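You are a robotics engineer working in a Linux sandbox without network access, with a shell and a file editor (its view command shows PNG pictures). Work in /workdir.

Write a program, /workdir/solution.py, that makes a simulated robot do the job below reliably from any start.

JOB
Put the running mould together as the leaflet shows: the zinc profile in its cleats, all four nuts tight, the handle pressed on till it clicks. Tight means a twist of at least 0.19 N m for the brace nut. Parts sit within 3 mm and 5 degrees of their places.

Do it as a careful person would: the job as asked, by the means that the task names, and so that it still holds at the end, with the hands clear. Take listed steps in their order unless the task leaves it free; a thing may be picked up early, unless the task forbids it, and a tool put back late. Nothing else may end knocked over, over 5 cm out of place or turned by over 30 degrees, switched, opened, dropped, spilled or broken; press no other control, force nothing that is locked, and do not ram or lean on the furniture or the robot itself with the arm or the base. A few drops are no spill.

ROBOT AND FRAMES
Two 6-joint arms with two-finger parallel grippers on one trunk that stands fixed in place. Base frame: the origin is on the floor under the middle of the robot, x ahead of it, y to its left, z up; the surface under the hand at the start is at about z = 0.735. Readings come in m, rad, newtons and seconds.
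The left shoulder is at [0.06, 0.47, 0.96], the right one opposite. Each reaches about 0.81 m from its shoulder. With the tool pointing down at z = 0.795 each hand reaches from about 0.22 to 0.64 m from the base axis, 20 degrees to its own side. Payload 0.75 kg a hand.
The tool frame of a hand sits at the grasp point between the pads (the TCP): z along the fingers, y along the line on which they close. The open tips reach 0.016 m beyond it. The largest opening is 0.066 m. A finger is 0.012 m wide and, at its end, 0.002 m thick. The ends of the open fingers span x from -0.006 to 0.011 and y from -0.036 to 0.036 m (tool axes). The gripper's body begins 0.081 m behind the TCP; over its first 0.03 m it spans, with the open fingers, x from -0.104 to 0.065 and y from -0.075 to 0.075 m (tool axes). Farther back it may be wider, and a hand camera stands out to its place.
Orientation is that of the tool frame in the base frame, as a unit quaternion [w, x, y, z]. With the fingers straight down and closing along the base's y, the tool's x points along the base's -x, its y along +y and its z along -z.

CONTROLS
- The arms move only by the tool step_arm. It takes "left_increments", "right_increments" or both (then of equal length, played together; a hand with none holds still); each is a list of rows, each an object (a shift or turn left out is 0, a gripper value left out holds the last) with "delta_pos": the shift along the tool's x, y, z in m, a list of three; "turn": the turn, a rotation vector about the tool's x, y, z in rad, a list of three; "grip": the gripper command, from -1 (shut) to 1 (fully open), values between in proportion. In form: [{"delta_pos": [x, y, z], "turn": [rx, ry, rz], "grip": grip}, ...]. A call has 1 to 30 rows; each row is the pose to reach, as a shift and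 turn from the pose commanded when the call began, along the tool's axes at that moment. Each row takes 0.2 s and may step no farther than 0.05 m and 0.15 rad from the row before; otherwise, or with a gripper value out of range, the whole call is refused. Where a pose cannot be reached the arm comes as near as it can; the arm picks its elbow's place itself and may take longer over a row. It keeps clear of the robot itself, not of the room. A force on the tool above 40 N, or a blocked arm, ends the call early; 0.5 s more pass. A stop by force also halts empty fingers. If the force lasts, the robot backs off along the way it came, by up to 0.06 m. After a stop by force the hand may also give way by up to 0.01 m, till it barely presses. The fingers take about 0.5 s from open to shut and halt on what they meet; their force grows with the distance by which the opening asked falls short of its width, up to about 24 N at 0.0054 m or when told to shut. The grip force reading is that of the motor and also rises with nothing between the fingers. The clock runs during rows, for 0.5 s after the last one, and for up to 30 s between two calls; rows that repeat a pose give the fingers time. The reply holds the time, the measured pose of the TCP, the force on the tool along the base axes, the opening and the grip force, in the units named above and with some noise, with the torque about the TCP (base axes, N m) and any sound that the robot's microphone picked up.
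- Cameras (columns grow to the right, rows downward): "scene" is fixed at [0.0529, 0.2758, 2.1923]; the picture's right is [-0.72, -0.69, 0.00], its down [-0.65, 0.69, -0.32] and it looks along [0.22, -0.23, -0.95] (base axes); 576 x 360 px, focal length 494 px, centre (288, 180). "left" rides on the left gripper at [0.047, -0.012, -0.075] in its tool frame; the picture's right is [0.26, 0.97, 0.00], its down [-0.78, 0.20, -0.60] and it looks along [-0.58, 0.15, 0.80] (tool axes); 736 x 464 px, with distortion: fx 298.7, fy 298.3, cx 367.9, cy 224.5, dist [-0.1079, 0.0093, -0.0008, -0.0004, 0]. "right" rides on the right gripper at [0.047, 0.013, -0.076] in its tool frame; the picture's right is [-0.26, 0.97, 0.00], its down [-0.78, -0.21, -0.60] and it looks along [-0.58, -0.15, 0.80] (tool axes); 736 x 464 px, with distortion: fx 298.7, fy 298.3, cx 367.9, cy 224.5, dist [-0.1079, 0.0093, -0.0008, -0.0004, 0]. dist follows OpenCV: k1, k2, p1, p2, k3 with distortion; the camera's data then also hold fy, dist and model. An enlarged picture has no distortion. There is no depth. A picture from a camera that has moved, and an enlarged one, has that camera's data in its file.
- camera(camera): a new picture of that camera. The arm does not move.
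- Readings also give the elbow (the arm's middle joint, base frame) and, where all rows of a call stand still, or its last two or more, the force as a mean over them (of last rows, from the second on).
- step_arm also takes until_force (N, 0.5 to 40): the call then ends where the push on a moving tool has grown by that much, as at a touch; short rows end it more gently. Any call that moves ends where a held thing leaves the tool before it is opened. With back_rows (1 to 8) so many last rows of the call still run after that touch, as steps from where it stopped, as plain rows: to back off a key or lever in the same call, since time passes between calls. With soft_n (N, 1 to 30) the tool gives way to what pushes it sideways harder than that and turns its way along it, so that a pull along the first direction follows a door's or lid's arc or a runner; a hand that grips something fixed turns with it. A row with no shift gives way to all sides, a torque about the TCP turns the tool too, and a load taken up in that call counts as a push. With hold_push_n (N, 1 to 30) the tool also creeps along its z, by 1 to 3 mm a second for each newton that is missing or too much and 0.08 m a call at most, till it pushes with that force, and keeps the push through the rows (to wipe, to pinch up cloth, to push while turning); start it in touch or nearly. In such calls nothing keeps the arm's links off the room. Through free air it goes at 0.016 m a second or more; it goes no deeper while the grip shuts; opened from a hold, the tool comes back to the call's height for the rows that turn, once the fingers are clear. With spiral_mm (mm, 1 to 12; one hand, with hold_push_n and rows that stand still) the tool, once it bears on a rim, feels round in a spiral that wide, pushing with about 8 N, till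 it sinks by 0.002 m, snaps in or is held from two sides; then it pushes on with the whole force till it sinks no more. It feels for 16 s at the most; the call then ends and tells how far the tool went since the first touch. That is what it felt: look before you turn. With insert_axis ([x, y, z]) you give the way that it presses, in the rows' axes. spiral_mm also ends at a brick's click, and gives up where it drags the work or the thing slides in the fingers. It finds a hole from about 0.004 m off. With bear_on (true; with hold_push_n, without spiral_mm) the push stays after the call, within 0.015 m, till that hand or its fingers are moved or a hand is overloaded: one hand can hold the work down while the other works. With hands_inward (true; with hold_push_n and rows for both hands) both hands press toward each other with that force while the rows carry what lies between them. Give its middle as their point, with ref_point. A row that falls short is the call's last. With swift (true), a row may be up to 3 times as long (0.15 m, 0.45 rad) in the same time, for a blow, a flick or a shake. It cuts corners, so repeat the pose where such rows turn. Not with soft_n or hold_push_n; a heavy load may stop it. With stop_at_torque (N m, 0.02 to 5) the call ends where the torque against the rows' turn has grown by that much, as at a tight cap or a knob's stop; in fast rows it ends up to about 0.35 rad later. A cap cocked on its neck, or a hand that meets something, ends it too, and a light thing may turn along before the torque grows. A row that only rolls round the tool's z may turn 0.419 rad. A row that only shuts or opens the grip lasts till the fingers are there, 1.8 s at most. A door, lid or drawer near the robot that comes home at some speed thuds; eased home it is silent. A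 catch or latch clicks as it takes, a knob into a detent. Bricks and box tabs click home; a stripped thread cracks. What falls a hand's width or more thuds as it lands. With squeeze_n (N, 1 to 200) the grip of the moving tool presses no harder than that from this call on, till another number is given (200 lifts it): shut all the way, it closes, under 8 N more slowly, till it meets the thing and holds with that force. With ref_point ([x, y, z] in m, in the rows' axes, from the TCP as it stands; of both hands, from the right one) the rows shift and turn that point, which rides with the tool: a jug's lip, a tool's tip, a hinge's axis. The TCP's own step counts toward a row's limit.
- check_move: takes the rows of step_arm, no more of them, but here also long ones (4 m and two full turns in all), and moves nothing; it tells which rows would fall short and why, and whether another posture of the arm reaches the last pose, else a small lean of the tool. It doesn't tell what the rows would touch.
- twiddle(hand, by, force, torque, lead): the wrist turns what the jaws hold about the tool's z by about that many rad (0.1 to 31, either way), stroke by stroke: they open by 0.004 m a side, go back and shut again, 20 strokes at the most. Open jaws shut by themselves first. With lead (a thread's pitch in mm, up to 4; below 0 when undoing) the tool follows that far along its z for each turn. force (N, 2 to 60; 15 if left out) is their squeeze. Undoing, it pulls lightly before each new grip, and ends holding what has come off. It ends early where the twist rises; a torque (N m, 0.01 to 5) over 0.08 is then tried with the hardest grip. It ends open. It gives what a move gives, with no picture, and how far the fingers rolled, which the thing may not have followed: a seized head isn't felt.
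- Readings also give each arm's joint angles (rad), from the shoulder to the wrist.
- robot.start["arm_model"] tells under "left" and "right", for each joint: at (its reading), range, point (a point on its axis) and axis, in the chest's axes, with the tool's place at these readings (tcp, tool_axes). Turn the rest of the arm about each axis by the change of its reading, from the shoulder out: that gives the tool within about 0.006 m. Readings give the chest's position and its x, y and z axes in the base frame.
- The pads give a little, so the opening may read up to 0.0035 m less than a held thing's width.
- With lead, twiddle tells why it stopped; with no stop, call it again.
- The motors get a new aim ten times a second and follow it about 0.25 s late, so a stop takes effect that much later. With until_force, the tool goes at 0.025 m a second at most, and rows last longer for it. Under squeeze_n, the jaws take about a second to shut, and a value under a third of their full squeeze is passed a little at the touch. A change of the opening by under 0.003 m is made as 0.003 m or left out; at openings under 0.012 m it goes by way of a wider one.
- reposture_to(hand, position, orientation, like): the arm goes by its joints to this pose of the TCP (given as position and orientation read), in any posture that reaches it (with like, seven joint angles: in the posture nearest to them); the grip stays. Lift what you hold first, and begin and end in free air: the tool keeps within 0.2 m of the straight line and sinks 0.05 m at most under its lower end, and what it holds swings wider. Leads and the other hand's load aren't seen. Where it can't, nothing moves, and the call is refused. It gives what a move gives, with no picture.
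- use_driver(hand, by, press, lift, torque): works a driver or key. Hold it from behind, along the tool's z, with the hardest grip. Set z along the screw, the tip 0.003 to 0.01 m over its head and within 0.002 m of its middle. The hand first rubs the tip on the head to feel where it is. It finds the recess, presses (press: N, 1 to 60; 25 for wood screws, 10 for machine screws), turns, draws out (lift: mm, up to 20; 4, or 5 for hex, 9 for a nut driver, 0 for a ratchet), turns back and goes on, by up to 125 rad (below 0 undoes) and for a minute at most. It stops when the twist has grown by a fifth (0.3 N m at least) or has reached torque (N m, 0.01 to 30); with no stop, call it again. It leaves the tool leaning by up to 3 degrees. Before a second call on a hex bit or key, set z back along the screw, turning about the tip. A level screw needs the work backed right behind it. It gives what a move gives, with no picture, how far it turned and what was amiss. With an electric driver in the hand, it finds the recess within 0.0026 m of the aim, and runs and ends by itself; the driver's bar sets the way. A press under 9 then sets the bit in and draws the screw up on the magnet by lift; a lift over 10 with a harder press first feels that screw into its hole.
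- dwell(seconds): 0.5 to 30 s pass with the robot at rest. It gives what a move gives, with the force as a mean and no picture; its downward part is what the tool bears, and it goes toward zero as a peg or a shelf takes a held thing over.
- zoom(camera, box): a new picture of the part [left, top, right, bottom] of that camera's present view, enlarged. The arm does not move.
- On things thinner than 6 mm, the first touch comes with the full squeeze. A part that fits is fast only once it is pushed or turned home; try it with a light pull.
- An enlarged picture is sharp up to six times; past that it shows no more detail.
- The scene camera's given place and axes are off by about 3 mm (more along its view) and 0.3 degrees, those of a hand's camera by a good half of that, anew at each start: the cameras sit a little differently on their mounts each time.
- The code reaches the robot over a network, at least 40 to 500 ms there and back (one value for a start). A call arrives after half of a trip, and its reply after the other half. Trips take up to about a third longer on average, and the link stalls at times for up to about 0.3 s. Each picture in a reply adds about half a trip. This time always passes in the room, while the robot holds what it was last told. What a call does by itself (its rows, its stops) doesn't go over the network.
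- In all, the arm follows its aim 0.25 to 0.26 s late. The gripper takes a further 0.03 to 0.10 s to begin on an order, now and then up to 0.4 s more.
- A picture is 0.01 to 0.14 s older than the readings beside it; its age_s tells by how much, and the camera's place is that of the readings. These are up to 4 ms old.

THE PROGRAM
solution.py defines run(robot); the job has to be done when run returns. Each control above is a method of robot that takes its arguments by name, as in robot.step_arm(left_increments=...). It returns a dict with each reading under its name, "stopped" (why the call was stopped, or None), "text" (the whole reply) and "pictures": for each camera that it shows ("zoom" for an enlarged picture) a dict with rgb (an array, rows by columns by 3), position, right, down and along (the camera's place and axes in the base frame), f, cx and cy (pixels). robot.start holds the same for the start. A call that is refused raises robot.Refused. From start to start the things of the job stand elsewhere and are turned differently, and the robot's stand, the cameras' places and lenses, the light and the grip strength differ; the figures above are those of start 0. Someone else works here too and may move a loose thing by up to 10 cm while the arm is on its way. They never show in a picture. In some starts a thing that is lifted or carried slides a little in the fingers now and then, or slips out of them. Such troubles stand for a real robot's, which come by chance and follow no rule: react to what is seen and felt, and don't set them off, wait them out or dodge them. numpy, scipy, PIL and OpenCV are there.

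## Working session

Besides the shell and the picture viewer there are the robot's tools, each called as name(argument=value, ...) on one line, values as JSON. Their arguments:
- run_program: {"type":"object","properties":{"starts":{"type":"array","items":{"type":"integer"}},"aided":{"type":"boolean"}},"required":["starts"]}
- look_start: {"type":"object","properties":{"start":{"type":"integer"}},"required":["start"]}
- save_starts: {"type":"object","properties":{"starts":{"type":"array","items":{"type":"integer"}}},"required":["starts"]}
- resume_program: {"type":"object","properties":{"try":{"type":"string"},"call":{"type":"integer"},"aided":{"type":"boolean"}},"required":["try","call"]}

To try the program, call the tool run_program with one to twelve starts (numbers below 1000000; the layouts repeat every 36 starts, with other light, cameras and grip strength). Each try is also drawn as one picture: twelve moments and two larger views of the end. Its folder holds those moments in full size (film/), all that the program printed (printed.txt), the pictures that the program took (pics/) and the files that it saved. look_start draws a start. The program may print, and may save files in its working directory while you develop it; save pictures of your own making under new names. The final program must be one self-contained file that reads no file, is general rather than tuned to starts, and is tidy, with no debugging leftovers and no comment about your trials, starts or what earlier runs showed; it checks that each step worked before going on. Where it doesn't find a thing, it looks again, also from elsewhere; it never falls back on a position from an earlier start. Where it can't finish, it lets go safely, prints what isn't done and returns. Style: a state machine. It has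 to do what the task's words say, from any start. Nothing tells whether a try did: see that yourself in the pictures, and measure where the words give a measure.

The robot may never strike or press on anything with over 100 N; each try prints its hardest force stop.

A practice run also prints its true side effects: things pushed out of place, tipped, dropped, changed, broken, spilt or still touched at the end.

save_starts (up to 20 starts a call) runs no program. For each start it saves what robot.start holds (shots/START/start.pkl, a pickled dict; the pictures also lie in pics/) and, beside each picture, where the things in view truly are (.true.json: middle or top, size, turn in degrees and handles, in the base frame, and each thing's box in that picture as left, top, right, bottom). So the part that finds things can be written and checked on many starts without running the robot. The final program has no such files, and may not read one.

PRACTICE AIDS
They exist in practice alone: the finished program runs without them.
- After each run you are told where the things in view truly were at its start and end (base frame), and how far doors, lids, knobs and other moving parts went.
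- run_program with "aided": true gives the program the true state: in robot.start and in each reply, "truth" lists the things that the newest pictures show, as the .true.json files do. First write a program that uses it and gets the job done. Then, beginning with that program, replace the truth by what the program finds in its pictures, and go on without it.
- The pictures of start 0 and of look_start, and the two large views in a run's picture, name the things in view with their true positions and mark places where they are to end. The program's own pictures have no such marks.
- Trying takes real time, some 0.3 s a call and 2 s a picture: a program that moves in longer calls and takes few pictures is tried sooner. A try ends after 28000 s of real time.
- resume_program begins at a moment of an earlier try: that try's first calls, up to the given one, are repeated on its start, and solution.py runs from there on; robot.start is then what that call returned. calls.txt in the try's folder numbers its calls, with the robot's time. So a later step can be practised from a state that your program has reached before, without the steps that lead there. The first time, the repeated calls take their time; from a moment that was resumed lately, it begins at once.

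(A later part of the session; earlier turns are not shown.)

```bash
cd /workdir && cat build.sh && wc -l src/*.py exp/dbg.py exp/job.py
```

```text
#!/bin/bash
# build.sh [exp files...] : concatenates src/*.py (+ exp/dbg.py + given files) into solution.py
cd /workdir
if [ $# -gt 0 ]; then cat src/*.py exp/dbg.py "$@" > solution.py; else cat src/*.py > solution.py; fi
python -c "import ast;ast.parse(open('solution.py').read())"
   100 src/a_base.py
   139 src/b_shapes.py
   169 src/c_picture.py
   181 src/d_scene.py
   252 src/e_arm.py
   136 src/f_space.py
   302 src/g_eyes.py
   402 src/h_plans.py
   346 src/i_hands.py
   248 src/j_job.py
    73 exp/dbg.py
    40 exp/job.py
  2388 total
```

```bash
cd /workdir && cat src/a_base.py src/b_shapes.py src/d_scene.py
```

```text
"""Puts the running mould together with two soft-jointed arms and their hand cameras.

Scene   keeps the pose of every part and the errors of both arms in one Kalman filter, fed by model edges.
Eyes    points the hand cameras and finds the parts.
Planner chooses grasps and paths that are in reach and clear of everything.
Job     is the state machine that goes through the leaflet's steps and checks each of them.
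"""
import itertools
from collections import namedtuple

import cv2
import numpy as np
from scipy.spatial import ConvexHull
from scipy.spatial.transform import Rotation

MM = 1e-3
DEG = np.pi / 180
X, Y, Z = np.eye(3)


class Failed(Exception):
    """A step did not work out."""


# ---------------------------------------------------------------- poses (4 x 4, alone or stacked)

def pose(R=np.eye(3), p=(0, 0, 0)):
    R, p = np.asarray(R, float), np.asarray(p, float)
    T = np.zeros(np.broadcast_shapes(R.shape[:-2], p.shape[:-1]) + (4, 4))
    T[..., :3, :3], T[..., :3, 3], T[..., 3, 3] = R, p, 1
    return T


def shift(p):
    return pose(p=p)


def rotation(vector):
    vector = np.asarray(vector, float)
    return Rotation.from_rotvec(vector.reshape(-1, 3)).as_matrix().reshape(vector.shape + (3,))


def spin(axis, angle):
    return pose(rotation(np.multiply.outer(angle, axis)))


def turn_of(T):
    return Rotation.from_matrix(T[..., :3, :3].reshape(-1, 3, 3)).as_rotvec().reshape(T.shape[:-2] + (3,))


def inv(T):
    R = np.swapaxes(T[..., :3, :3], -1, -2)
    return pose(R, -(R @ T[..., :3, 3:])[..., 0])


def carry(T, points):
    points = np.asarray(points, float)
    moved = points @ np.swapaxes(T[..., :3, :3], -1, -2)
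    return moved + (T[..., :3, 3] if points.ndim == 1 else T[..., None, :3, 3])


def nudged(T, x):
    """T shifted by x[:3] and turned by x[3:] about its own origin, both along the outer axes."""
    return pose(rotation(x[..., 3:]) @ T[..., :3, :3], T[..., :3, 3] + x[..., :3])


def offset(T, goal):
    """The nudge that takes T to the goal."""
    return np.concatenate([goal[..., :3, 3] - T[..., :3, 3], turn_of(goal @ inv(T))], -1)


def norm(v):
    return np.linalg.norm(v, axis=-1)


def unit(v):
    return v / np.maximum(norm(v), 1e-12)[..., None]


def angle_between(a, b):
    return np.arccos(np.clip(np.sum(unit(a) * unit(b), -1), -1, 1))


def levelled(T):
    """T turned about its origin, the shortest way, until its z is vertical."""
    up = Z if T[2, 2] > 0 else -Z
    return nudged(T, np.r_[0, 0, 0, unit(np.cross(T[:3, 2], up)) * angle_between(T[:3, 2], up)])


def heading(T):
    return np.arctan2(T[..., 1, 0], T[..., 0, 0])


def combinations(*values):
    return np.array(list(itertools.product(*values)), float).T


def sigmas(mm, deg):
    return np.r_[np.broadcast_to(mm, 3) * MM, np.broadcast_to(deg, 3) * DEG]


# ---------------------------------------------------------------- shapes (drawn in mm)

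COLOURS = {'wood': (205, 165, 108), 'batten': (180, 148, 98), 'board': (88, 80, 73), 'table': (185, 148, 95),
           'cleat': (150, 82, 42), 'zinc': (125, 125, 122), 'steel': (150, 148, 145), 'brass': (170, 135, 48),
           'red': (165, 40, 32), 'hole': (45, 28, 15), 'black': (30, 28, 24), 'paper': (225, 222, 215)}


class Solid:
    """A convex piece. Its edges are looked for in pictures unless it is only a backdrop."""

    def __init__(self, corners, stuff, backdrop=False):
        self.corners = np.array(corners, float) * MM
        self.stuff, self.backdrop = stuff, backdrop
        hull = ConvexHull(self.corners)
        self.planes = hull.equations[np.unique(hull.equations.round(6), axis=0, return_index=True)[1]]
        ends, faces = [], []
        for i, (triangle, neighbours) in enumerate(zip(hull.simplices, hull.neighbors)):
            for k, j in enumerate(neighbours):
                if j > i and hull.equations[i, :3] @ hull.equations[j, :3] < 1 - 1e-8:
                    ends.append(np.delete(triangle, k))
                    faces.append([hull.equations[i], hull.equations[j]])
        self.ends, self.faces = self.corners[np.array(ends)], np.array(faces)
        self.sharp = angle_between(self.faces[:, 0, :3], self.faces[:, 1, :3]) > 28 * DEG
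        self.triangles = self.corners[hull.simplices]
        self.centre = (self.corners.min(0) + self.corners.max(0)) / 2
        self.radius = norm(self.corners - self.centre).max()

    def hit(self, origin, rays):
        """Distance along each ray to the piece (inf for a miss), and the normal there."""
        slope = rays @ self.planes[:, :3].T
        slope[np.abs(slope) < 1e-12] = 1e-12
        t = -(self.planes[:, :3] @ origin + self.planes[:, 3]) / slope
        entering = np.where(slope < 0, t, -np.inf)
        face = entering.argmax(1)
        enter = entering[np.arange(len(rays)), face]
        met = (enter < np.where(slope > 0, t, np.inf).min(1)) & (enter > 0)
        return np.where(met, enter, np.inf), self.planes[face, :3]


def box(xs, ys, zs, stuff, backdrop=False):
    return Solid(list(itertools.product(xs, ys, zs)), stuff, backdrop)


def lathe(profile, stuff, x=0, y=0, sides=32, backdrop=False):
    angles = np.arange(sides) * 2 * np.pi / sides
    return Solid([(x + r * np.cos(a), y + r * np.sin(a), z) for z, r in profile for a in angles], stuff, backdrop)


def plate(xs, top, undersides, stuff):
    """A plate in convex strips, each given by the (y, z) along its underside."""
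    return [Solid([(x, y, z) for x in xs for y, z in under + [(under[0][0], top), (under[-1][0], top)]], stuff)
            for under in undersides]


def bore(z, outward, radius, x=0):
    return lathe([(z - 0.1 * outward, radius), (z + 0.02 * outward, radius)], 'hole', x, sides=16)


def stud(x, y):
    return lathe([(84, 3), (104.6, 3), (105.6, 2.1)], 'steel', x, y, 16)


def board_shape():
    solids = [box((-179.5, 179.5), (-450, 450), (-9, 0), 'board'),
              box((-193, 600), (-900, 900), (-40, -9), 'table', backdrop=True)]
    solids += [box((10, 119.5), (y - 5, y + 5), (0, 8), 'batten') for y in (250.4, 350.4)]
    solids += [box((4.4 + s * 1.5, 4.4 + s * 9.5), (-370.4, -220.4), (0, 18), 'batten') for s in (-1, 1)]
    solids += [box((89.7 + s * 9.6, 89.7 + s * 17.4), (y - 6, y + 6), (0, 15), 'batten')
               for s in (-1, 1) for y in (-215.4, -420)]
    return solids + [lathe([(0, 3), (12, 3)], 'batten', -50, y, 12, backdrop=True) for y in (280, 360)]


def slipper_shape():
    solids = [box((-125, 125), (-25, 25), (0, 13), 'wood')]
    for s in (-1, 1):
        solids += [box((s * 9.7, s * 125), (-25, 25), (13, 23), 'wood'), stud(s * 100, 0),
                   lathe([(23, 3), (84, 3)], 'batten', s * 100, 0, 16)]
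    return solids


def stock_shape():
    solids = plate((-9, 9), 84, [[(42, 0), (27.8, 0), (25.8, 3)], [(25.8, 13.3), (-25.8, 13.3)],
                                 [(-25.8, 3), (-27.8, 0), (-41.8, 0)], [(-41.8, 51), (-69.5, 51)],
                                 [(-69.5, 51), (-99.8, 26.3), (-130, 25.4)], [(-130, 25.4), (-156.3, 11.6)],
                                 [(-156.3, 0), (-182, 0)]], 'wood')
    solids += [stud(0, -100), stud(0, -158), lathe([(84, 4), (93.8, 4), (96, 2.5)], 'steel', 0, 5.5, 16)]
    for outer, slot, lip in ((-27, -33.5, -39.8), (-173, -166.5, -160.2)):
        solids += [box((-9, -12.2), (outer, slot), (1, 84), 'cleat'), box((-12.2, -16.7), (outer, lip), (1, 81), 'cleat')]
    return solids


def zinc_shape():
    body = plate((-1, 1), 79, [[(-66, 3), (-64, 0), (-52, 0)], [(-52, 2), (-45, 2.3), (-40, 5), (-29, 13.3)],
                               [(-29, 13.3), (-16, 15.3)],
                               [(-16, 11), (-5, 11), (2, 11.8), (9, 13.5), (16, 16.5), (22, 20.5), (26, 25), (32.5, 41)],
                               [(32.5, 41), (53.7, 41)], [(53.7, 0), (64, 0), (66, 3)]], 'zinc')
    return body + [Solid([(x, y, z) for x in (-1, 1) for y, z in ((66, 79), (64.2, 101.6), (39.8, 101.6), (38, 79))], 'zinc')]


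def brace_shape(half):
    arc = np.linspace(-np.pi / 2, np.pi / 2, 13)
    rim = [(s * (half + 11.2 * np.cos(a)), 11.2 * np.sin(a), z) for s in (-1, 1) for a in arc for z in (0, 10)]
    return [Solid(rim, 'wood')] + [bore(z, way, 3.6, s * half) for s in (-1, 1) for z, way in ((10, 1), (0, -1))]


def pillar_shape():
    return [lathe([(0, 11), (60.9, 11)], 'cleat'), bore(60.9, 1, 3.65), bore(0, -1, 3.65)]


def nut_shape():
    return [lathe([(5, 12.75), (16, 12.75)], 'brass'), lathe([(0, 7.9), (5, 7.9)], 'brass'),
            bore(16, 1, 3.35), bore(0, -1, 3.35)]


def handle_shape():
    return [lathe([(0, 10.85), (14, 10.85)], 'red'), lathe([(14, 10.85), (25.2, 15.35), (35.1, 15.35), (41, 10.9)], 'red'),
            bore(0, -1, 4.1)]


def leaflet_shape():
    return [Solid([(x + t, y, z) for x, z in ((0, 0), (140, 262)) for t in (0, 4) for y in (-210, 210)], 'paper')]


def finger_shape(side):
    """One finger, with its pad on the plane y = 0 of the tool's frame."""
    pieces = [[(-3.5, 17, 0, 3), (9, 17, 0, 3), (-17, -58, 2, 21), (-15, -64, 2, 21), (24, -44, 1.5, 21), (0, -25, 1, 18)],
              [(23, -42, 1.5, 23), (30, -49, 1.5, 23), (32, -56, 1.5, 23), (26, -66, 1.5, 23), (-14, -64, 2, 23)],
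              [(x, z, 2.5, 24) for x in (-14, 25) for z in (-62, -95)]]
    return [Solid([(x, side * y, z) for x, z, *ys in piece for y in ys], 'black', True) for piece in pieces]


FINGERS = {side: finger_shape(side) for side in (-1, 1)}
PALM = [box((-40, 40), (-75, 75), (-125, -81), 'black', True), box((-104, -40), (-32, 32), (-128, -81), 'black', True),
        lathe([(-235, 38), (-125, 38)], 'black', sides=12, backdrop=True)]
CAMERA_CASE = box((40, 80), (-40, 40), (-125, -68), 'black', True)

FOREARM = lathe([(-30, 42), (335, 42)], 'black', sides=12, backdrop=True)


# ---------------------------------------------------------------- the estimate of the scene

def twist_block(T, axes, about):
    """The nudge at the point 'about' that follows from a nudge of T along the given axes."""
    return np.block([[axes, np.cross(axes.T, about - T[:3, 3]).T], [np.zeros((3, 3)), axes]])


class Node:
    """A frame whose pose in its parent's frame is uncertain."""

    def __init__(self, scene, parent, local, spread):
        self.scene, self.span = scene, scene.enrol(self, 6)
        self.attach(parent, local, spread)

    def attach(self, parent, local, spread):
        self.parent, self.local = parent, local
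        self.scene.fade(self.span, 0, spread)

    def loosen(self, spread, pivot=None):
        """Allows for a chance shift, and a chance turn about the pivot (in the parent's frame)."""
        root = twist_block(self.local if pivot is None else shift(pivot), np.eye(3), self.local[:3, 3]) * spread
        self.scene.covariance[self.span, self.span] += root @ root.T

    @property
    def world(self):
        return self.local if self.parent is None else self.parent.world @ self.local

    @property
    def place(self):
        return self.world[:3, 3]

    def twists(self, about):
        if self.parent is None:
            matrix, axes = np.zeros((6, len(self.scene.covariance))), np.eye(3)
        else:
            matrix, axes = self.parent.twists(about), self.parent.world[:3, :3]
        matrix[:, self.span] = twist_block(self.world, axes, about)
        return matrix

    def correct(self, x):
        self.local = nudged(self.local, x)


class Part(Node):
    """A thing on the table. Round parts have their axis along z."""

    def __init__(self, scene, name, kind, solids):
        super().__init__(scene, None, pose(), np.zeros(6))
        self.name, self.kind, self.solids = name, kind, solids
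        self.round = kind in ('pillar', 'nut', 'handle')
        self.corners = np.concatenate([solid.corners for solid in solids if not solid.backdrop])
        self.middle = (self.corners.min(0) + self.corners.max(0)) / 2
        self.radius = norm(self.corners - self.middle).max()
        self.known, self.step, self.ferried = False, None, 0

    @property
    def centre(self):
        return carry(self.world, self.middle)

    @property
    def body(self):
        return self.solids, self.world

    @property
    def held(self):
        return any(self.parent is arm.hand for arm in self.scene.arms)

    def move_to(self, parent, T, spread):
        self.attach(parent, inv(parent.world) @ T, spread)
        self.known = True

    def lose(self):
        """Keeps the pose only as a hint where to look."""
        self.attach(None, self.world, np.zeros(6))
        self.known = False


class Scene:
    """All uncertain frames and their joint covariance."""

    def __init__(self):
        self.members, self.parts, self.arms = [], [], []
        self.covariance = np.zeros((0, 0))
        self.random = np.random.default_rng(0)

    def enrol(self, member, size):
        self.members.append(member)
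        self.covariance = np.pad(self.covariance, (0, size))
        return slice(len(self.covariance) - size, len(self.covariance))

    def add(self, name, kind, solids):
        self.parts.append(Part(self, name, kind, solids))
        return self.parts[-1]

    def named(self, name):
        return next(part for part in self.parts if part.name == name)

    def fade(self, span, kept, spread):
        self.covariance[span] *= kept
        self.covariance[:, span] *= kept
        self.covariance[span, span] += (1 - kept ** 2) * np.diag(spread ** 2)

    def correct(self, x):
        for member in self.members:
            if x[member.span].any():
                member.correct(x[member.span])

    def bodies(self, picture, without=None):
        """All that may show in the picture."""
        parts = [part.body for part in self.parts if part.known and part is not without]
        return parts + (picture.blockers or [body for arm in self.arms for body in arm.bodies()])

    def doubt(self, node, base, about):
        """Root of the covariance of the node's pose against the base's, and the gain that maps it to all states."""
        relative = node.twists(about) - base.twists(about)
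        root = np.linalg.cholesky(relative @ self.covariance @ relative.T + 1e-12 * np.eye(6))
        return root, np.linalg.solve(root, relative @ self.covariance).T

    def fit(self, picture, part, least=0.45):
        """Corrects the estimate by the part's edges. Gives their share that was found, or None if it is out of view."""
        outline = Outline(picture, part.body, self.bodies(picture, part))
        if len(outline) < 12:
            return None
        root, gain = self.doubt(part, picture.anchor, part.place)
        u = self.search(outline, part.world, root)
        self.correct(gain @ u)
        share, information = 0.0, None
        for attempt, reach in enumerate((5, 3, 3)):
            if attempt == 1 or (attempt == 0 and norm(outline.slopes(part.world) @ root @ u) > 2 * len(outline) ** 0.5):
                outline = Outline(picture, part.body, self.bodies(picture, part))
            if len(outline) < 12:
                share = None
                break
            step, information, share = self.refine(outline, part.world, root, u, reach)
            self.correct(gain @ step)
            u = u + step
        if share is None or share < least or norm(u) > 7:
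            self.correct(-gain @ u)
            return share and min(share, least / 2)
        self.covariance -= gain @ (np.eye(6) - np.linalg.inv(information)) @ gain.T
        return share

    def search(self, outline, T, root):
        """The best-scoring correction, in standard deviations, from ever narrower random trials."""
        slopes = outline.slopes(T) @ root
        mean, cloud = np.zeros(6), np.eye(6) * 1.5
        for _ in range(9):
            width = np.sqrt(np.mean(np.sum((slopes @ cloud) ** 2, 1)))
            if width < 1.5:
                break
            trials = mean + self.random.standard_normal((400, 6)) @ cloud.T
            trials[0] = mean
            scores = outline.scores(nudged(T, trials @ root.T), np.clip(width / 3, 1.5, 12))
            best = trials[np.argsort(0.002 * np.sum(trials ** 2, 1) - scores)[:24]]
            weights = np.linspace(1, 0.05, len(best)) ** 2
            mean = np.average(best, 0, weights)
            cloud = np.linalg.cholesky(1.2 * np.cov(best.T, aweights=weights) + 0.05 * cloud @ cloud.T)
        return mean

    @staticmethod
    def refine(outline, T, root, u, reach):
        """A robust least-squares step from u, the information that it rests on, and the share of edge that agrees."""
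        found, clear = outline.match(T, reach)
        slopes = outline.slopes(T)
        noise = np.hypot(0.3, 0.15 * MM * norm(slopes[:, :3]))
        slopes, step = slopes @ root, np.zeros(6)
        for width in np.linspace(reach / 2, 0, 7):
            agreeing = clear / (1 + ((found - slopes @ step) / np.maximum(width, 2.5 * noise)) ** 2) ** 2
            weights = agreeing / noise ** 2 / max(2, agreeing.sum() / 20)
            information = np.eye(6) + (slopes.T * weights) @ slopes
            step = np.linalg.solve(information, (slopes.T * weights) @ found - u)
        return step, information, np.mean(clear * (np.abs(found - slopes @ step) < np.maximum(1.2, 3 * noise)))

    def absorb(self, picture):
        """Fits every known part to the picture, the best-anchored first. Gives the share of edge found for each."""
        eye = picture.pose[:3, 3]
        parts = sorted((part for part in self.parts if part.known),
                       key=lambda part: (part.kind != 'board', -part.radius / norm(part.centre - eye)))
        return {part: self.fit(picture, part) for part in parts}
```

```bash
cd /workdir && cat src/c_picture.py src/e_arm.py
```

```text
# ---------------------------------------------------------------- pictures

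GAMMA = 1.2


class Picture:
    """A hand camera's picture with its lens. Its pose rides on the camera's estimate until it is pinned."""

    def __init__(self, data, arm):
        self.rgb, self.arm = np.asarray(data['rgb']), arm
        self.size = np.array(self.rgb.shape[1::-1])
        self.focal = np.array([data['f'], data.get('fy', data['f'])])
        self.centre = np.array([data['cx'], data['cy']]) - 0.5
        self.lens = np.array(data.get('dist', np.zeros(5)), float)
        u, _, vt = np.linalg.svd(np.array([data['right'], data['down'], data['along']], float).T)
        self.mount = inv(arm.reading @ shift(arm.lens_place)) @ pose(u @ vt, data['position'])
        self.anchor, self.blurred, self.blockers = arm.camera, {}, None

    @property
    def pose(self):
        return self.anchor.world @ self.mount

    def pin(self, node):
        """Ties the picture to a thing that stays put, so that it can be used after the arms have moved on."""
        self.blockers = [body for arm in self.arm.scene.arms for body in arm.bodies()]
        self.anchor, self.mount, self.blurred = node, inv(node.world) @ self.pose, {}
        return self

    def pixels(self, points):
        """Pixels of points that are given in the camera's frame."""
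        x, y = (points[..., k] / np.maximum(points[..., 2], 1e-4) for k in (0, 1))
        if self.lens.any():
            k1, k2, p1, p2, _ = self.lens
            r2 = np.minimum(x * x + y * y, 4.0)
            gain = 1 + k1 * r2 + k2 * r2 * r2
            x, y = (x * gain + 2 * p1 * x * y + p2 * (r2 + 2 * x * x), y * gain + p1 * (r2 + 2 * y * y) + 2 * p2 * x * y)
        return np.stack([x, y], -1) * self.focal + self.centre

    def project(self, points):
        return self.pixels(carry(inv(self.pose), points))

    def rays(self, uv):
        uv = np.atleast_2d(np.asarray(uv, float))
        points = np.c_[(uv - self.centre) / self.focal, np.ones(len(uv))]
        for _ in range(12 if self.lens.any() else 0):
            points[:, :2] += (uv - self.pixels(points)) / self.focal
        return unit(points) @ self.pose[:3, :3].T

    def inside(self, uv, margin=3):
        return np.all((uv > margin) & (uv < self.size - 1 - margin), -1)

    def sample(self, uv, blur=0.7):
        """Colours, lifted a little off black, at a two-dimensional array of pixels."""
        if blur not in self.blurred:
            self.blurred[blur] = cv2.GaussianBlur(self.rgb.astype(np.float32), (0, 0), blur) + 12
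        return cv2.remap(self.blurred[blur], uv.astype(np.float32), None, cv2.INTER_LINEAR,
                         borderMode=cv2.BORDER_REPLICATE)


def cast(bodies, origin, rays, beyond=0):
    """Distance, expected log colour and body number of the first piece that each ray meets beyond a distance."""
    depth, owner = np.full(len(rays), np.inf), np.full(len(rays), -1)
    colour = np.zeros((len(rays), 3))
    for number, (solids, T) in enumerate(bodies):
        start, ways = carry(inv(T), origin), rays @ T[:3, :3]
        for solid in solids:
            to = solid.centre - start
            near = np.flatnonzero(to @ to - np.maximum(ways @ to, 0) ** 2 < solid.radius ** 2)
            if len(near):
                t, normal = solid.hit(start, ways[near])
                first = (t < depth[near]) & (t > beyond)
                light = 0.55 + 0.45 * np.maximum(normal[first] @ T[2, :3], -0.5)
                k = near[first]
                depth[k], owner[k], colour[k] = t[first], number, np.outer(light, COLOURS[solid.stuff])
    return depth, np.log(colour + 12), owner


def tinted(step):
    """A step in log colour, with its hue counting for more than its brightness."""
    return 2.0 * step - 1.3 * step.mean(-1, keepdims=True)


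def likeness(step, expected):
    """A colour step's part along the expected one. As light and shade are unsure, reversed brightness counts too."""
    reversed_ = expected - 2 * expected.mean(-1, keepdims=True)
    return np.maximum(np.sum(step * expected, -1), 0.55 * np.sum(step * reversed_, -1))


class Outline:
    """Points on the visible edges of a body, with the step in colour that is expected across each."""

    def __init__(self, picture, body, others, most=260):
        solids, T = body
        self.picture, camera = picture, picture.pose
        view = inv(camera) @ T
        eye = inv(view)[:, 3]
        ends = []
        for solid in solids:
            front = solid.faces @ eye > 0
            if not solid.backdrop:
                ends.append(solid.ends[np.where(solid.sharp, front.any(1), front[:, 0] != front[:, 1])])
        a, b = np.concatenate(ends).transpose(1, 0, 2)
        count = np.clip(norm(b - a) / norm(eye[:3] - (a + b) / 2) * picture.focal[0] / 3 + 0.7, 1, 600).astype(int)
        edge = np.repeat(np.arange(len(a)), count)
        share = (np.arange(len(edge)) - np.repeat(np.cumsum(count) - count, count) + 0.5) / count[edge]
        self.points, self.along = a[edge] + (b - a)[edge] * share[:, None], unit(b - a)[edge]
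        self.step = np.zeros_like(self.points)
        seen = carry(view, self.points)
        self.keep((seen[:, 2] > 0.02) & picture.inside(picture.pixels(seen), 5), 3 * most)
        self.hidden = 1.0
        if len(self):
            uv, across = self.place(T)
            to = carry(T, self.points) - camera[:3, 3]
            rays = np.concatenate([unit(to), picture.rays(uv - 0.8 * across), picture.rays(uv + 0.8 * across)])
            depth, colour, owner = (v.reshape((3, len(self)) + v.shape[1:])
                                    for v in cast([body] + others, camera[:3, 3], rays))
            self.step = tinted(colour[2] - colour[1])
            self.hidden = np.mean((owner[0] > 0) & (depth[0] < norm(to) - 1 * MM))
            self.keep((depth[0] > norm(to) - 0.4 * MM) & (depth[1:].min(0) > norm(to) - 10 * MM)
                      & np.isfinite(depth[1:]).all(0) & (norm(self.step) > 0.12), most)

    def __len__(self):
        return len(self.points)

    def keep(self, mask, most):
        k = np.flatnonzero(mask)
        if len(k) > most:
            k = k[np.linspace(0, len(k) - 1, most).astype(int)]
        self.points, self.along, self.step = self.points[k], self.along[k], self.step[k]

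    def place(self, T):
        """Pixels of the points, and the directions across the edges, for one or many poses of the body."""
        view = inv(self.picture.pose) @ T
        uv = self.picture.pixels(carry(view, self.points))
        tangent = unit(self.picture.pixels(carry(view, self.points + 1e-5 * self.along)) - uv)
        return uv, tangent[..., ::-1] * (-1, 1)

    def scores(self, poses, gap):
        """How well each pose of the body agrees with the picture, looking gap pixels to both sides of the edges."""
        blur, scores = max(0.7, 2 ** np.floor(np.log2(gap / 2))), []
        for first in range(0, len(poses), 1000):
            uv, across = self.place(poses[first:first + 1000])
            step = tinted(np.log(self.picture.sample(uv + gap * across, blur) / self.picture.sample(uv - gap * across, blur)))
            agreement = likeness(step, unit(self.step)) / (norm(step) + 0.25)
            scores.append(np.mean(agreement * self.picture.inside(uv), -1))
        return np.concatenate(scores)

    def slopes(self, T):
        """Pixels that each point moves across its edge for a nudge of the body."""
        uv, across = self.place(T)
        points = carry(T, self.points)
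        g = np.sum((self.picture.project(points + 1e-6 * np.eye(3)[:, None]) - uv) * across, -1).T / 1e-6
        return np.c_[g, np.cross(points - T[:3, 3], g)]

    def match(self, T, reach):
        """How many pixels across its edge each point is seen, and how clearly."""
        uv, across = self.place(T)
        line = self.picture.sample(uv[:, None] + np.arange(-reach - 2, reach + 3)[:, None] * across[:, None])
        line = (line / line.mean(1, keepdims=True)) ** GAMMA / GAMMA
        response = likeness(tinted(line[:, 2:] - line[:, :-2]) / 2, unit(self.step)[:, None])
        steps, middle = np.arange(-reach, reach + 1), response[:, 1:-1]
        peak = (middle >= response[:, :-2]) & (middle >= response[:, 2:])
        k = np.where(peak, np.sqrt(np.maximum(middle, 0)) * np.exp(-0.6 * (steps / reach) ** 2), -1).argmax(1)
        rows = np.arange(len(k))
        a, b, c = (response[rows, k + i] for i in range(3))
        found = steps[k] + np.clip(0.5 * (a - c) / np.minimum(a - 2 * b + c, -1e-9), -0.5, 0.5)
        return found, np.where(peak[rows, k], np.clip((b - 0.012) / 0.04, 0, 1), 0)


# ---------------------------------------------------------------- the arms

LINKS = np.array([(0, 0, 0), (0, 0, 0), (0.06, 0, 0.3), (0, 0, 0.3), (0, 0, 0), (0, 0, 0)])
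WRIST_TO_TOOL = 0.1997
LOWEST = np.array([-0.9, -1.6, 0.5, -2.4, -1.7, -2.85])
HIGHEST = np.array([1.9, 1.21, 2.9, 2.4, 2.1, 2.85])
STRAIGHT = 0.25  # the wrist does no work while it is bent by less than this
HOME = np.array([0.0, -0.25, 1.8, 0.0, 1.55, 0.0])
SAG = np.array([0.5, 26, 5, 0, 1, 0]) * 1e-3  # a joint rests within its FRICTION of this far from its aim
FRICTION = np.array([2.5, 21.5, 4, 1, 1, 2]) * 1e-3
LEARN = 0.4
DOWN = spin(Y, np.pi)
OPEN = 0.066


class Arm:
    """An arm: its kinematics with the errors learnt so far, and moves that allow for its joints' friction."""

    def __init__(self, rig, scene, side):
        self.rig, self.scene, self.side = rig, scene, side
        start, sign = rig.robot.start, 1 if side == 'right' else -1
        self.sign = sign
        self.shoulder = np.array(start['chest position']) + (0.06, -0.47 * sign, 0)
        self.axes = np.array([sign * Z, Y, Y, sign * Z, Y, sign * Z])
        self.errors = np.zeros(9)
        self.span = scene.enrol(self, 9)
        scene.fade(self.span, 0, np.r_[np.array([0.6, 0.5, 0.6, 2, 2.2, 3]) * DEG, np.full(3, 3.5 * MM)])
        self.hand = Node(scene, self, pose(), sigmas(0.5, 0.12))
        self.q = None
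        self.read(start)
        self.lens_place = carry(inv(self.reading), start['pictures'][side]['position'])
        self.camera = Node(scene, self.hand, shift(self.lens_place), sigmas(1.8, 0.3))
        self.view = Picture(start['pictures'][side], self)
        self.aim, self.synced = self.q.copy(), False
        self.sag = SAG
        self.load_width = 0
        scene.arms.append(self)

    def frames(self, q):
        """The frames of the six joints and of the tool, without the errors."""
        frames = [shift(self.shoulder)]
        for k in range(6):
            frames.append(frames[-1] @ shift(LINKS[k]) @ spin(self.axes[k], q[..., k]))
        return frames[1:] + [frames[-1] @ shift(WRIST_TO_TOOL * Z)]

    def solve(self, T, like=None):
        """Joint angles for a pose of the tool, without the errors; NaN beyond reach.

        The wrist bends the same way as in the joint angles 'like', or else the way that suits best.
        """
        wrist = T[..., :3, 3] - T[..., :3, 2] * WRIST_TO_TOOL - self.shoulder
        upper, fore, kink = norm(LINKS[2]), norm(LINKS[3]), np.arctan2(LINKS[2, 0], LINKS[2, 2])
        cosine = (norm(wrist) ** 2 - upper ** 2 - fore ** 2) / (2 * upper * fore)
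        bend = np.arccos(np.clip(cosine, -1, 1))
        swing = np.arctan2(wrist[..., 1], wrist[..., 0])
        pitch = (np.arctan2(norm(wrist[..., :2]), wrist[..., 2]) - kink
                 - np.arctan2(fore * np.sin(bend), upper + fore * np.cos(bend)))
        rest = inv(spin(Z, swing) @ spin(Y, pitch + bend + kink)) @ T
        sign = self.sign
        q = np.stack([sign * swing, pitch, bend + kink, sign * np.arctan2(rest[..., 1, 2], rest[..., 0, 2]),
                      np.arccos(np.clip(rest[..., 2, 2], -1, 1)), sign * np.arctan2(rest[..., 2, 1], -rest[..., 2, 0])], -1)
        q = np.where(np.abs(cosine)[..., None] > 1, np.nan, q)
        flipped = q * (1, 1, 1, 1, -1, 1) - np.pi * np.sign(q) * (0, 0, 0, 1, 0, 1)
        flip = self.margin(q) < np.minimum(self.margin(flipped), 0.3) if like is None else like[..., 4] < 0
        return np.where(np.asarray(flip)[..., None], flipped, q)

    def tool_at(self, q):
        return shift(self.errors[6:]) @ self.frames(q + self.errors[:6])[-1] @ self.hand.local

    def joints_for(self, T, like=None):
        return self.solve(shift(-self.errors[6:]) @ T @ inv(self.hand.local), like) - self.errors[:6]

    @staticmethod
    def margin(q):
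        """How far the joints are from their limits; negative beyond them."""
        limits = np.minimum(q - LOWEST, HIGHEST - q).min(-1)
        return np.nan_to_num(np.minimum(limits, np.abs(q[..., 4]) - STRAIGHT), nan=-1.0)

    def read(self, reply):
        w, x, y, z = reply[self.side + '_orientation']
        self.reading = pose(Rotation.from_quat([x, y, z, w]).as_matrix(), reply[self.side + '_position'])
        self.width, self.squeeze = reply[self.side + '_width'], reply[self.side + '_grasp_force']
        self.force, self.moment = np.array(reply[self.side + '_wrist_force']), np.array(reply[self.side + '_moment'])
        rough = np.delete(reply[self.side + '_joint angles'], 2)
        q = self.solve(self.reading, rough)
        q = q if np.all(np.abs(q - rough) < 0.05) else rough
        if self.q is not None:
            kept = np.exp(-np.sum(np.maximum(np.abs(q - self.q) - 0.002, 0)) / 1.2)
            self.scene.fade(self.hand.span, kept, sigmas(0.5, 0.12))
            self.hand.local = nudged(pose(), kept * offset(pose(), self.hand.local))
        self.q = q
        self.remainder = inv(self.frames(q)[-1]) @ self.reading
        self.correct(np.zeros(9))

    def correct(self, x):
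        self.errors = self.errors + x
        self.joints = shift(self.errors[6:]) @ np.array(self.frames(self.q + self.errors[:6]))
        self.world = self.joints[-1] @ self.remainder

    def twists(self, about):
        axes = np.einsum('kij,kj->ki', self.joints[:6, :3, :3], self.axes)
        matrix = np.zeros((6, len(self.scene.covariance)))
        matrix[:, self.span] = np.c_[np.c_[np.cross(axes, about - self.joints[:6, :3, 3]), axes].T, np.eye(6)[:, :3]]
        return matrix

    @property
    def tool(self):
        return self.hand.world

    @property
    def load(self):
        return next((part for part in self.scene.parts if part.parent is self.hand), None)

    def bodies(self):
        tool = self.tool
        fingers = [(FINGERS[side], tool @ shift(side * self.width / 2 * Y)) for side in (-1, 1)]
        return fingers + [(PALM, tool), ([FOREARM], self.joints[2])]

    def send(self, aims, width=None, **options):
        """Commands these joint angles, a row for each."""
        for first in range(0, len(aims), 30):
            chunk = np.array(aims[first:first + 30])
            steps = inv(self.frames(self.aim)[-1]) @ self.frames(chunk)[-1]
            rows = [{'delta_pos': step[:3, 3].tolist(), 'turn': turn_of(step).tolist()} for step in steps]
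            if width is not None:
                for row in rows:
                    row['grip'] = float(np.clip(2 * width / OPEN - 1, -1, 1))
            reply = self.rig.call('step_arm', **{self.side + '_increments': rows}, **options)
            self.aim = chunk[-1]
            if reply['stopped']:
                self.lose_aim()
            part = self.load
            if part and self.width < 0.4 * self.load_width:
                part.lose()
                raise Failed('the %s slipped out of the fingers' % part.name)
            if reply['stopped']:
                break
        return reply

    def lose_aim(self):
        self.aim, self.synced = self.q - SAG, False

    def sync(self):
        """Makes the commanded pose known again. The hand has to be in free air."""
        if not self.synced:
            aim = np.clip(self.q - SAG - FRICTION, LOWEST - 0.1, HIGHEST + 0.05)
            T = self.frames(aim)[-1]
            self.rig.call('reposture_to', hand=self.side, position=T[:3, 3].tolist(),
                          orientation=np.roll(Rotation.from_matrix(T[:3, :3]).as_quat(), 1).tolist(),
                          like=np.insert(aim, 2, 0).tolist())
            self.aim, self.synced = aim, True

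    def paced(self, aims, pace):
        """The same way from the present aim, in rows of at most pace metres."""
        rows, last = [], self.aim
        for aim in aims:
            trace = self.frames(last + np.linspace(0, 1, 9)[:, None] * (aim - last))[-1]
            steps = offset(trace[:-1], trace[1:])
            count = int(np.ceil(8 * max(norm(steps[:, :3]).max() / pace, norm(steps[:, 3:]).max() / 0.13, 1e-3)))
            rows += [last + (aim - last) * (k + 1) / count for k in range(count)]
            last = aim
        return rows

    def follow(self, path, pace=0.04, width=None, **options):
        """Goes through these joint angles, each commanded beyond by what its friction will hold back."""
        aims, last, resting = [], self.q, self.q
        lag = np.clip(self.q - self.aim, self.sag - FRICTION, self.sag + FRICTION)
        for q in path:
            moving = np.abs(q - resting) > 8e-4
            before, lag = lag, np.where(moving, self.sag - np.sign(q - resting) * FRICTION, lag)
            aims += [last - lag, q - lag] if np.abs(lag - before).max() > 0.01 else [q - lag]
            last, resting = q, np.where(moving, q, resting)
        aims = self.paced(aims, pace)
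        return self.send(aims + aims[-1:], width, **options)

    def glide(self, goal, pace=0.01, width=None, **options):
        """Takes the tool along a straight line to the goal."""
        whole = offset(self.tool, goal)
        count = int(np.ceil(norm(whole[:3]) / pace + 1e-6))
        path = self.joints_for(nudged(self.tool, np.outer(np.arange(1, count + 1) / count, whole)), self.q)
        if self.margin(path[-1]) < -0.15 or np.isnan(path).any():
            raise Failed('out of the %s hand\'s reach' % self.side)
        return self.follow(path, 2 * pace, width, **options)

    def rise(self, height):
        """Takes the tool straight up, as far towards this height as it reaches."""
        goals = shift(np.outer(np.linspace(height, 0, 12), Z)) @ self.tool
        self.glide(goals[np.argmax(self.margin(self.joints_for(goals, self.q)) > min(self.margin(self.q), 0) - 0.05)])

    def edge(self, goal, point, free=True):
        """One small step that brings a point of the tool's frame to where the goal puts it, by the surest joints.

        In free air the joints' sag is learnt from how far they went.
        """
        here = carry(self.tool, point)
        weights = 1 / sigmas((0.25, 0.25, 0.6), (0.5, 0.5, 0.2))
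        wanted = np.r_[carry(goal, point) - here, offset(self.tool, goal)[3:]] * weights
        slopes = self.twists(here)[:, self.span][:, :6] * weights[:, None]
        choices = []
        for shoulder, elbow in itertools.product((0, 1), (0, 1)):
            used = slopes * (1, shoulder, elbow, 1, 1, 1)
            change = np.linalg.solve(used.T @ used + np.eye(6) / 0.025 ** 2, used.T @ wanted)
            reverses = change[1] * (self.q - self.aim - self.sag)[1] > 0
            choices.append((np.sum((used @ change - wanted) ** 2) + 0.5 * shoulder + 2.5 * elbow + 5 * reverses, change))
        change = min(choices, key=lambda choice: choice[0])[1]
        way = np.sign(change) * (np.abs(change) > np.array([0.6, 0.5, 1, 1, 1, 1.5]) * 1e-3)
        aim = np.where(way, self.q + change - self.sag + way * FRICTION, self.aim)
        if not self.send(self.paced([aim], 0.015))['stopped'] and free:
            lag = self.q - self.aim
            self.sag = self.sag + LEARN * np.abs(way) * np.clip(lag - self.sag + way * FRICTION, -0.01, 0.01)

    def settle(self, goal, point, within, tries=8):
        """Edges until a point of the tool's frame is where the goal puts it. Gives the miss, with height counting less."""
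        for attempt in range(tries + 1):
            miss = norm((carry(goal, point) - carry(self.tool, point)) * (1, 1, 0.4))
            if attempt == tries or (miss < within and norm(offset(self.tool, goal)[3:] * (1, 1, 2.5)) < 1 * DEG):
                return miss
            self.edge(goal, point)

    def grip(self, width, **options):
        return self.send([self.aim] * 3, width, **options)


class Rig:
    """The robot with both arms; every reply updates their readings."""

    def __init__(self, robot, scene):
        self.robot = robot
        self.left, self.right = self.arms = [Arm(self, scene, side) for side in ('left', 'right')]

    def call(self, control, **arguments):
        reply = getattr(self.robot, control)(**arguments)
        for arm in self.arms:
            if arm.side + '_position' in reply:
                arm.read(reply)
        return reply

    def other(self, arm):
        return self.left if arm is self.right else self.right

    def photograph(self, arm):
        return Picture(self.call('camera', camera=arm.side)['pictures'][arm.side], arm)

    def enlarge(self, arm, point, radius):
        """An enlarged picture of what lies within the radius of the point."""
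        view = arm.view
        half = view.size * np.clip(radius * view.focal[1] / norm(point - arm.camera.place) / view.size[1], 0.085, 0.49)
        middle = np.clip(view.project(point), half, view.size - half)
        area = np.r_[middle - half, middle + half].astype(int).tolist()
        return Picture(self.call('zoom', camera=arm.side, box=area)['pictures']['zoom'], arm)
```

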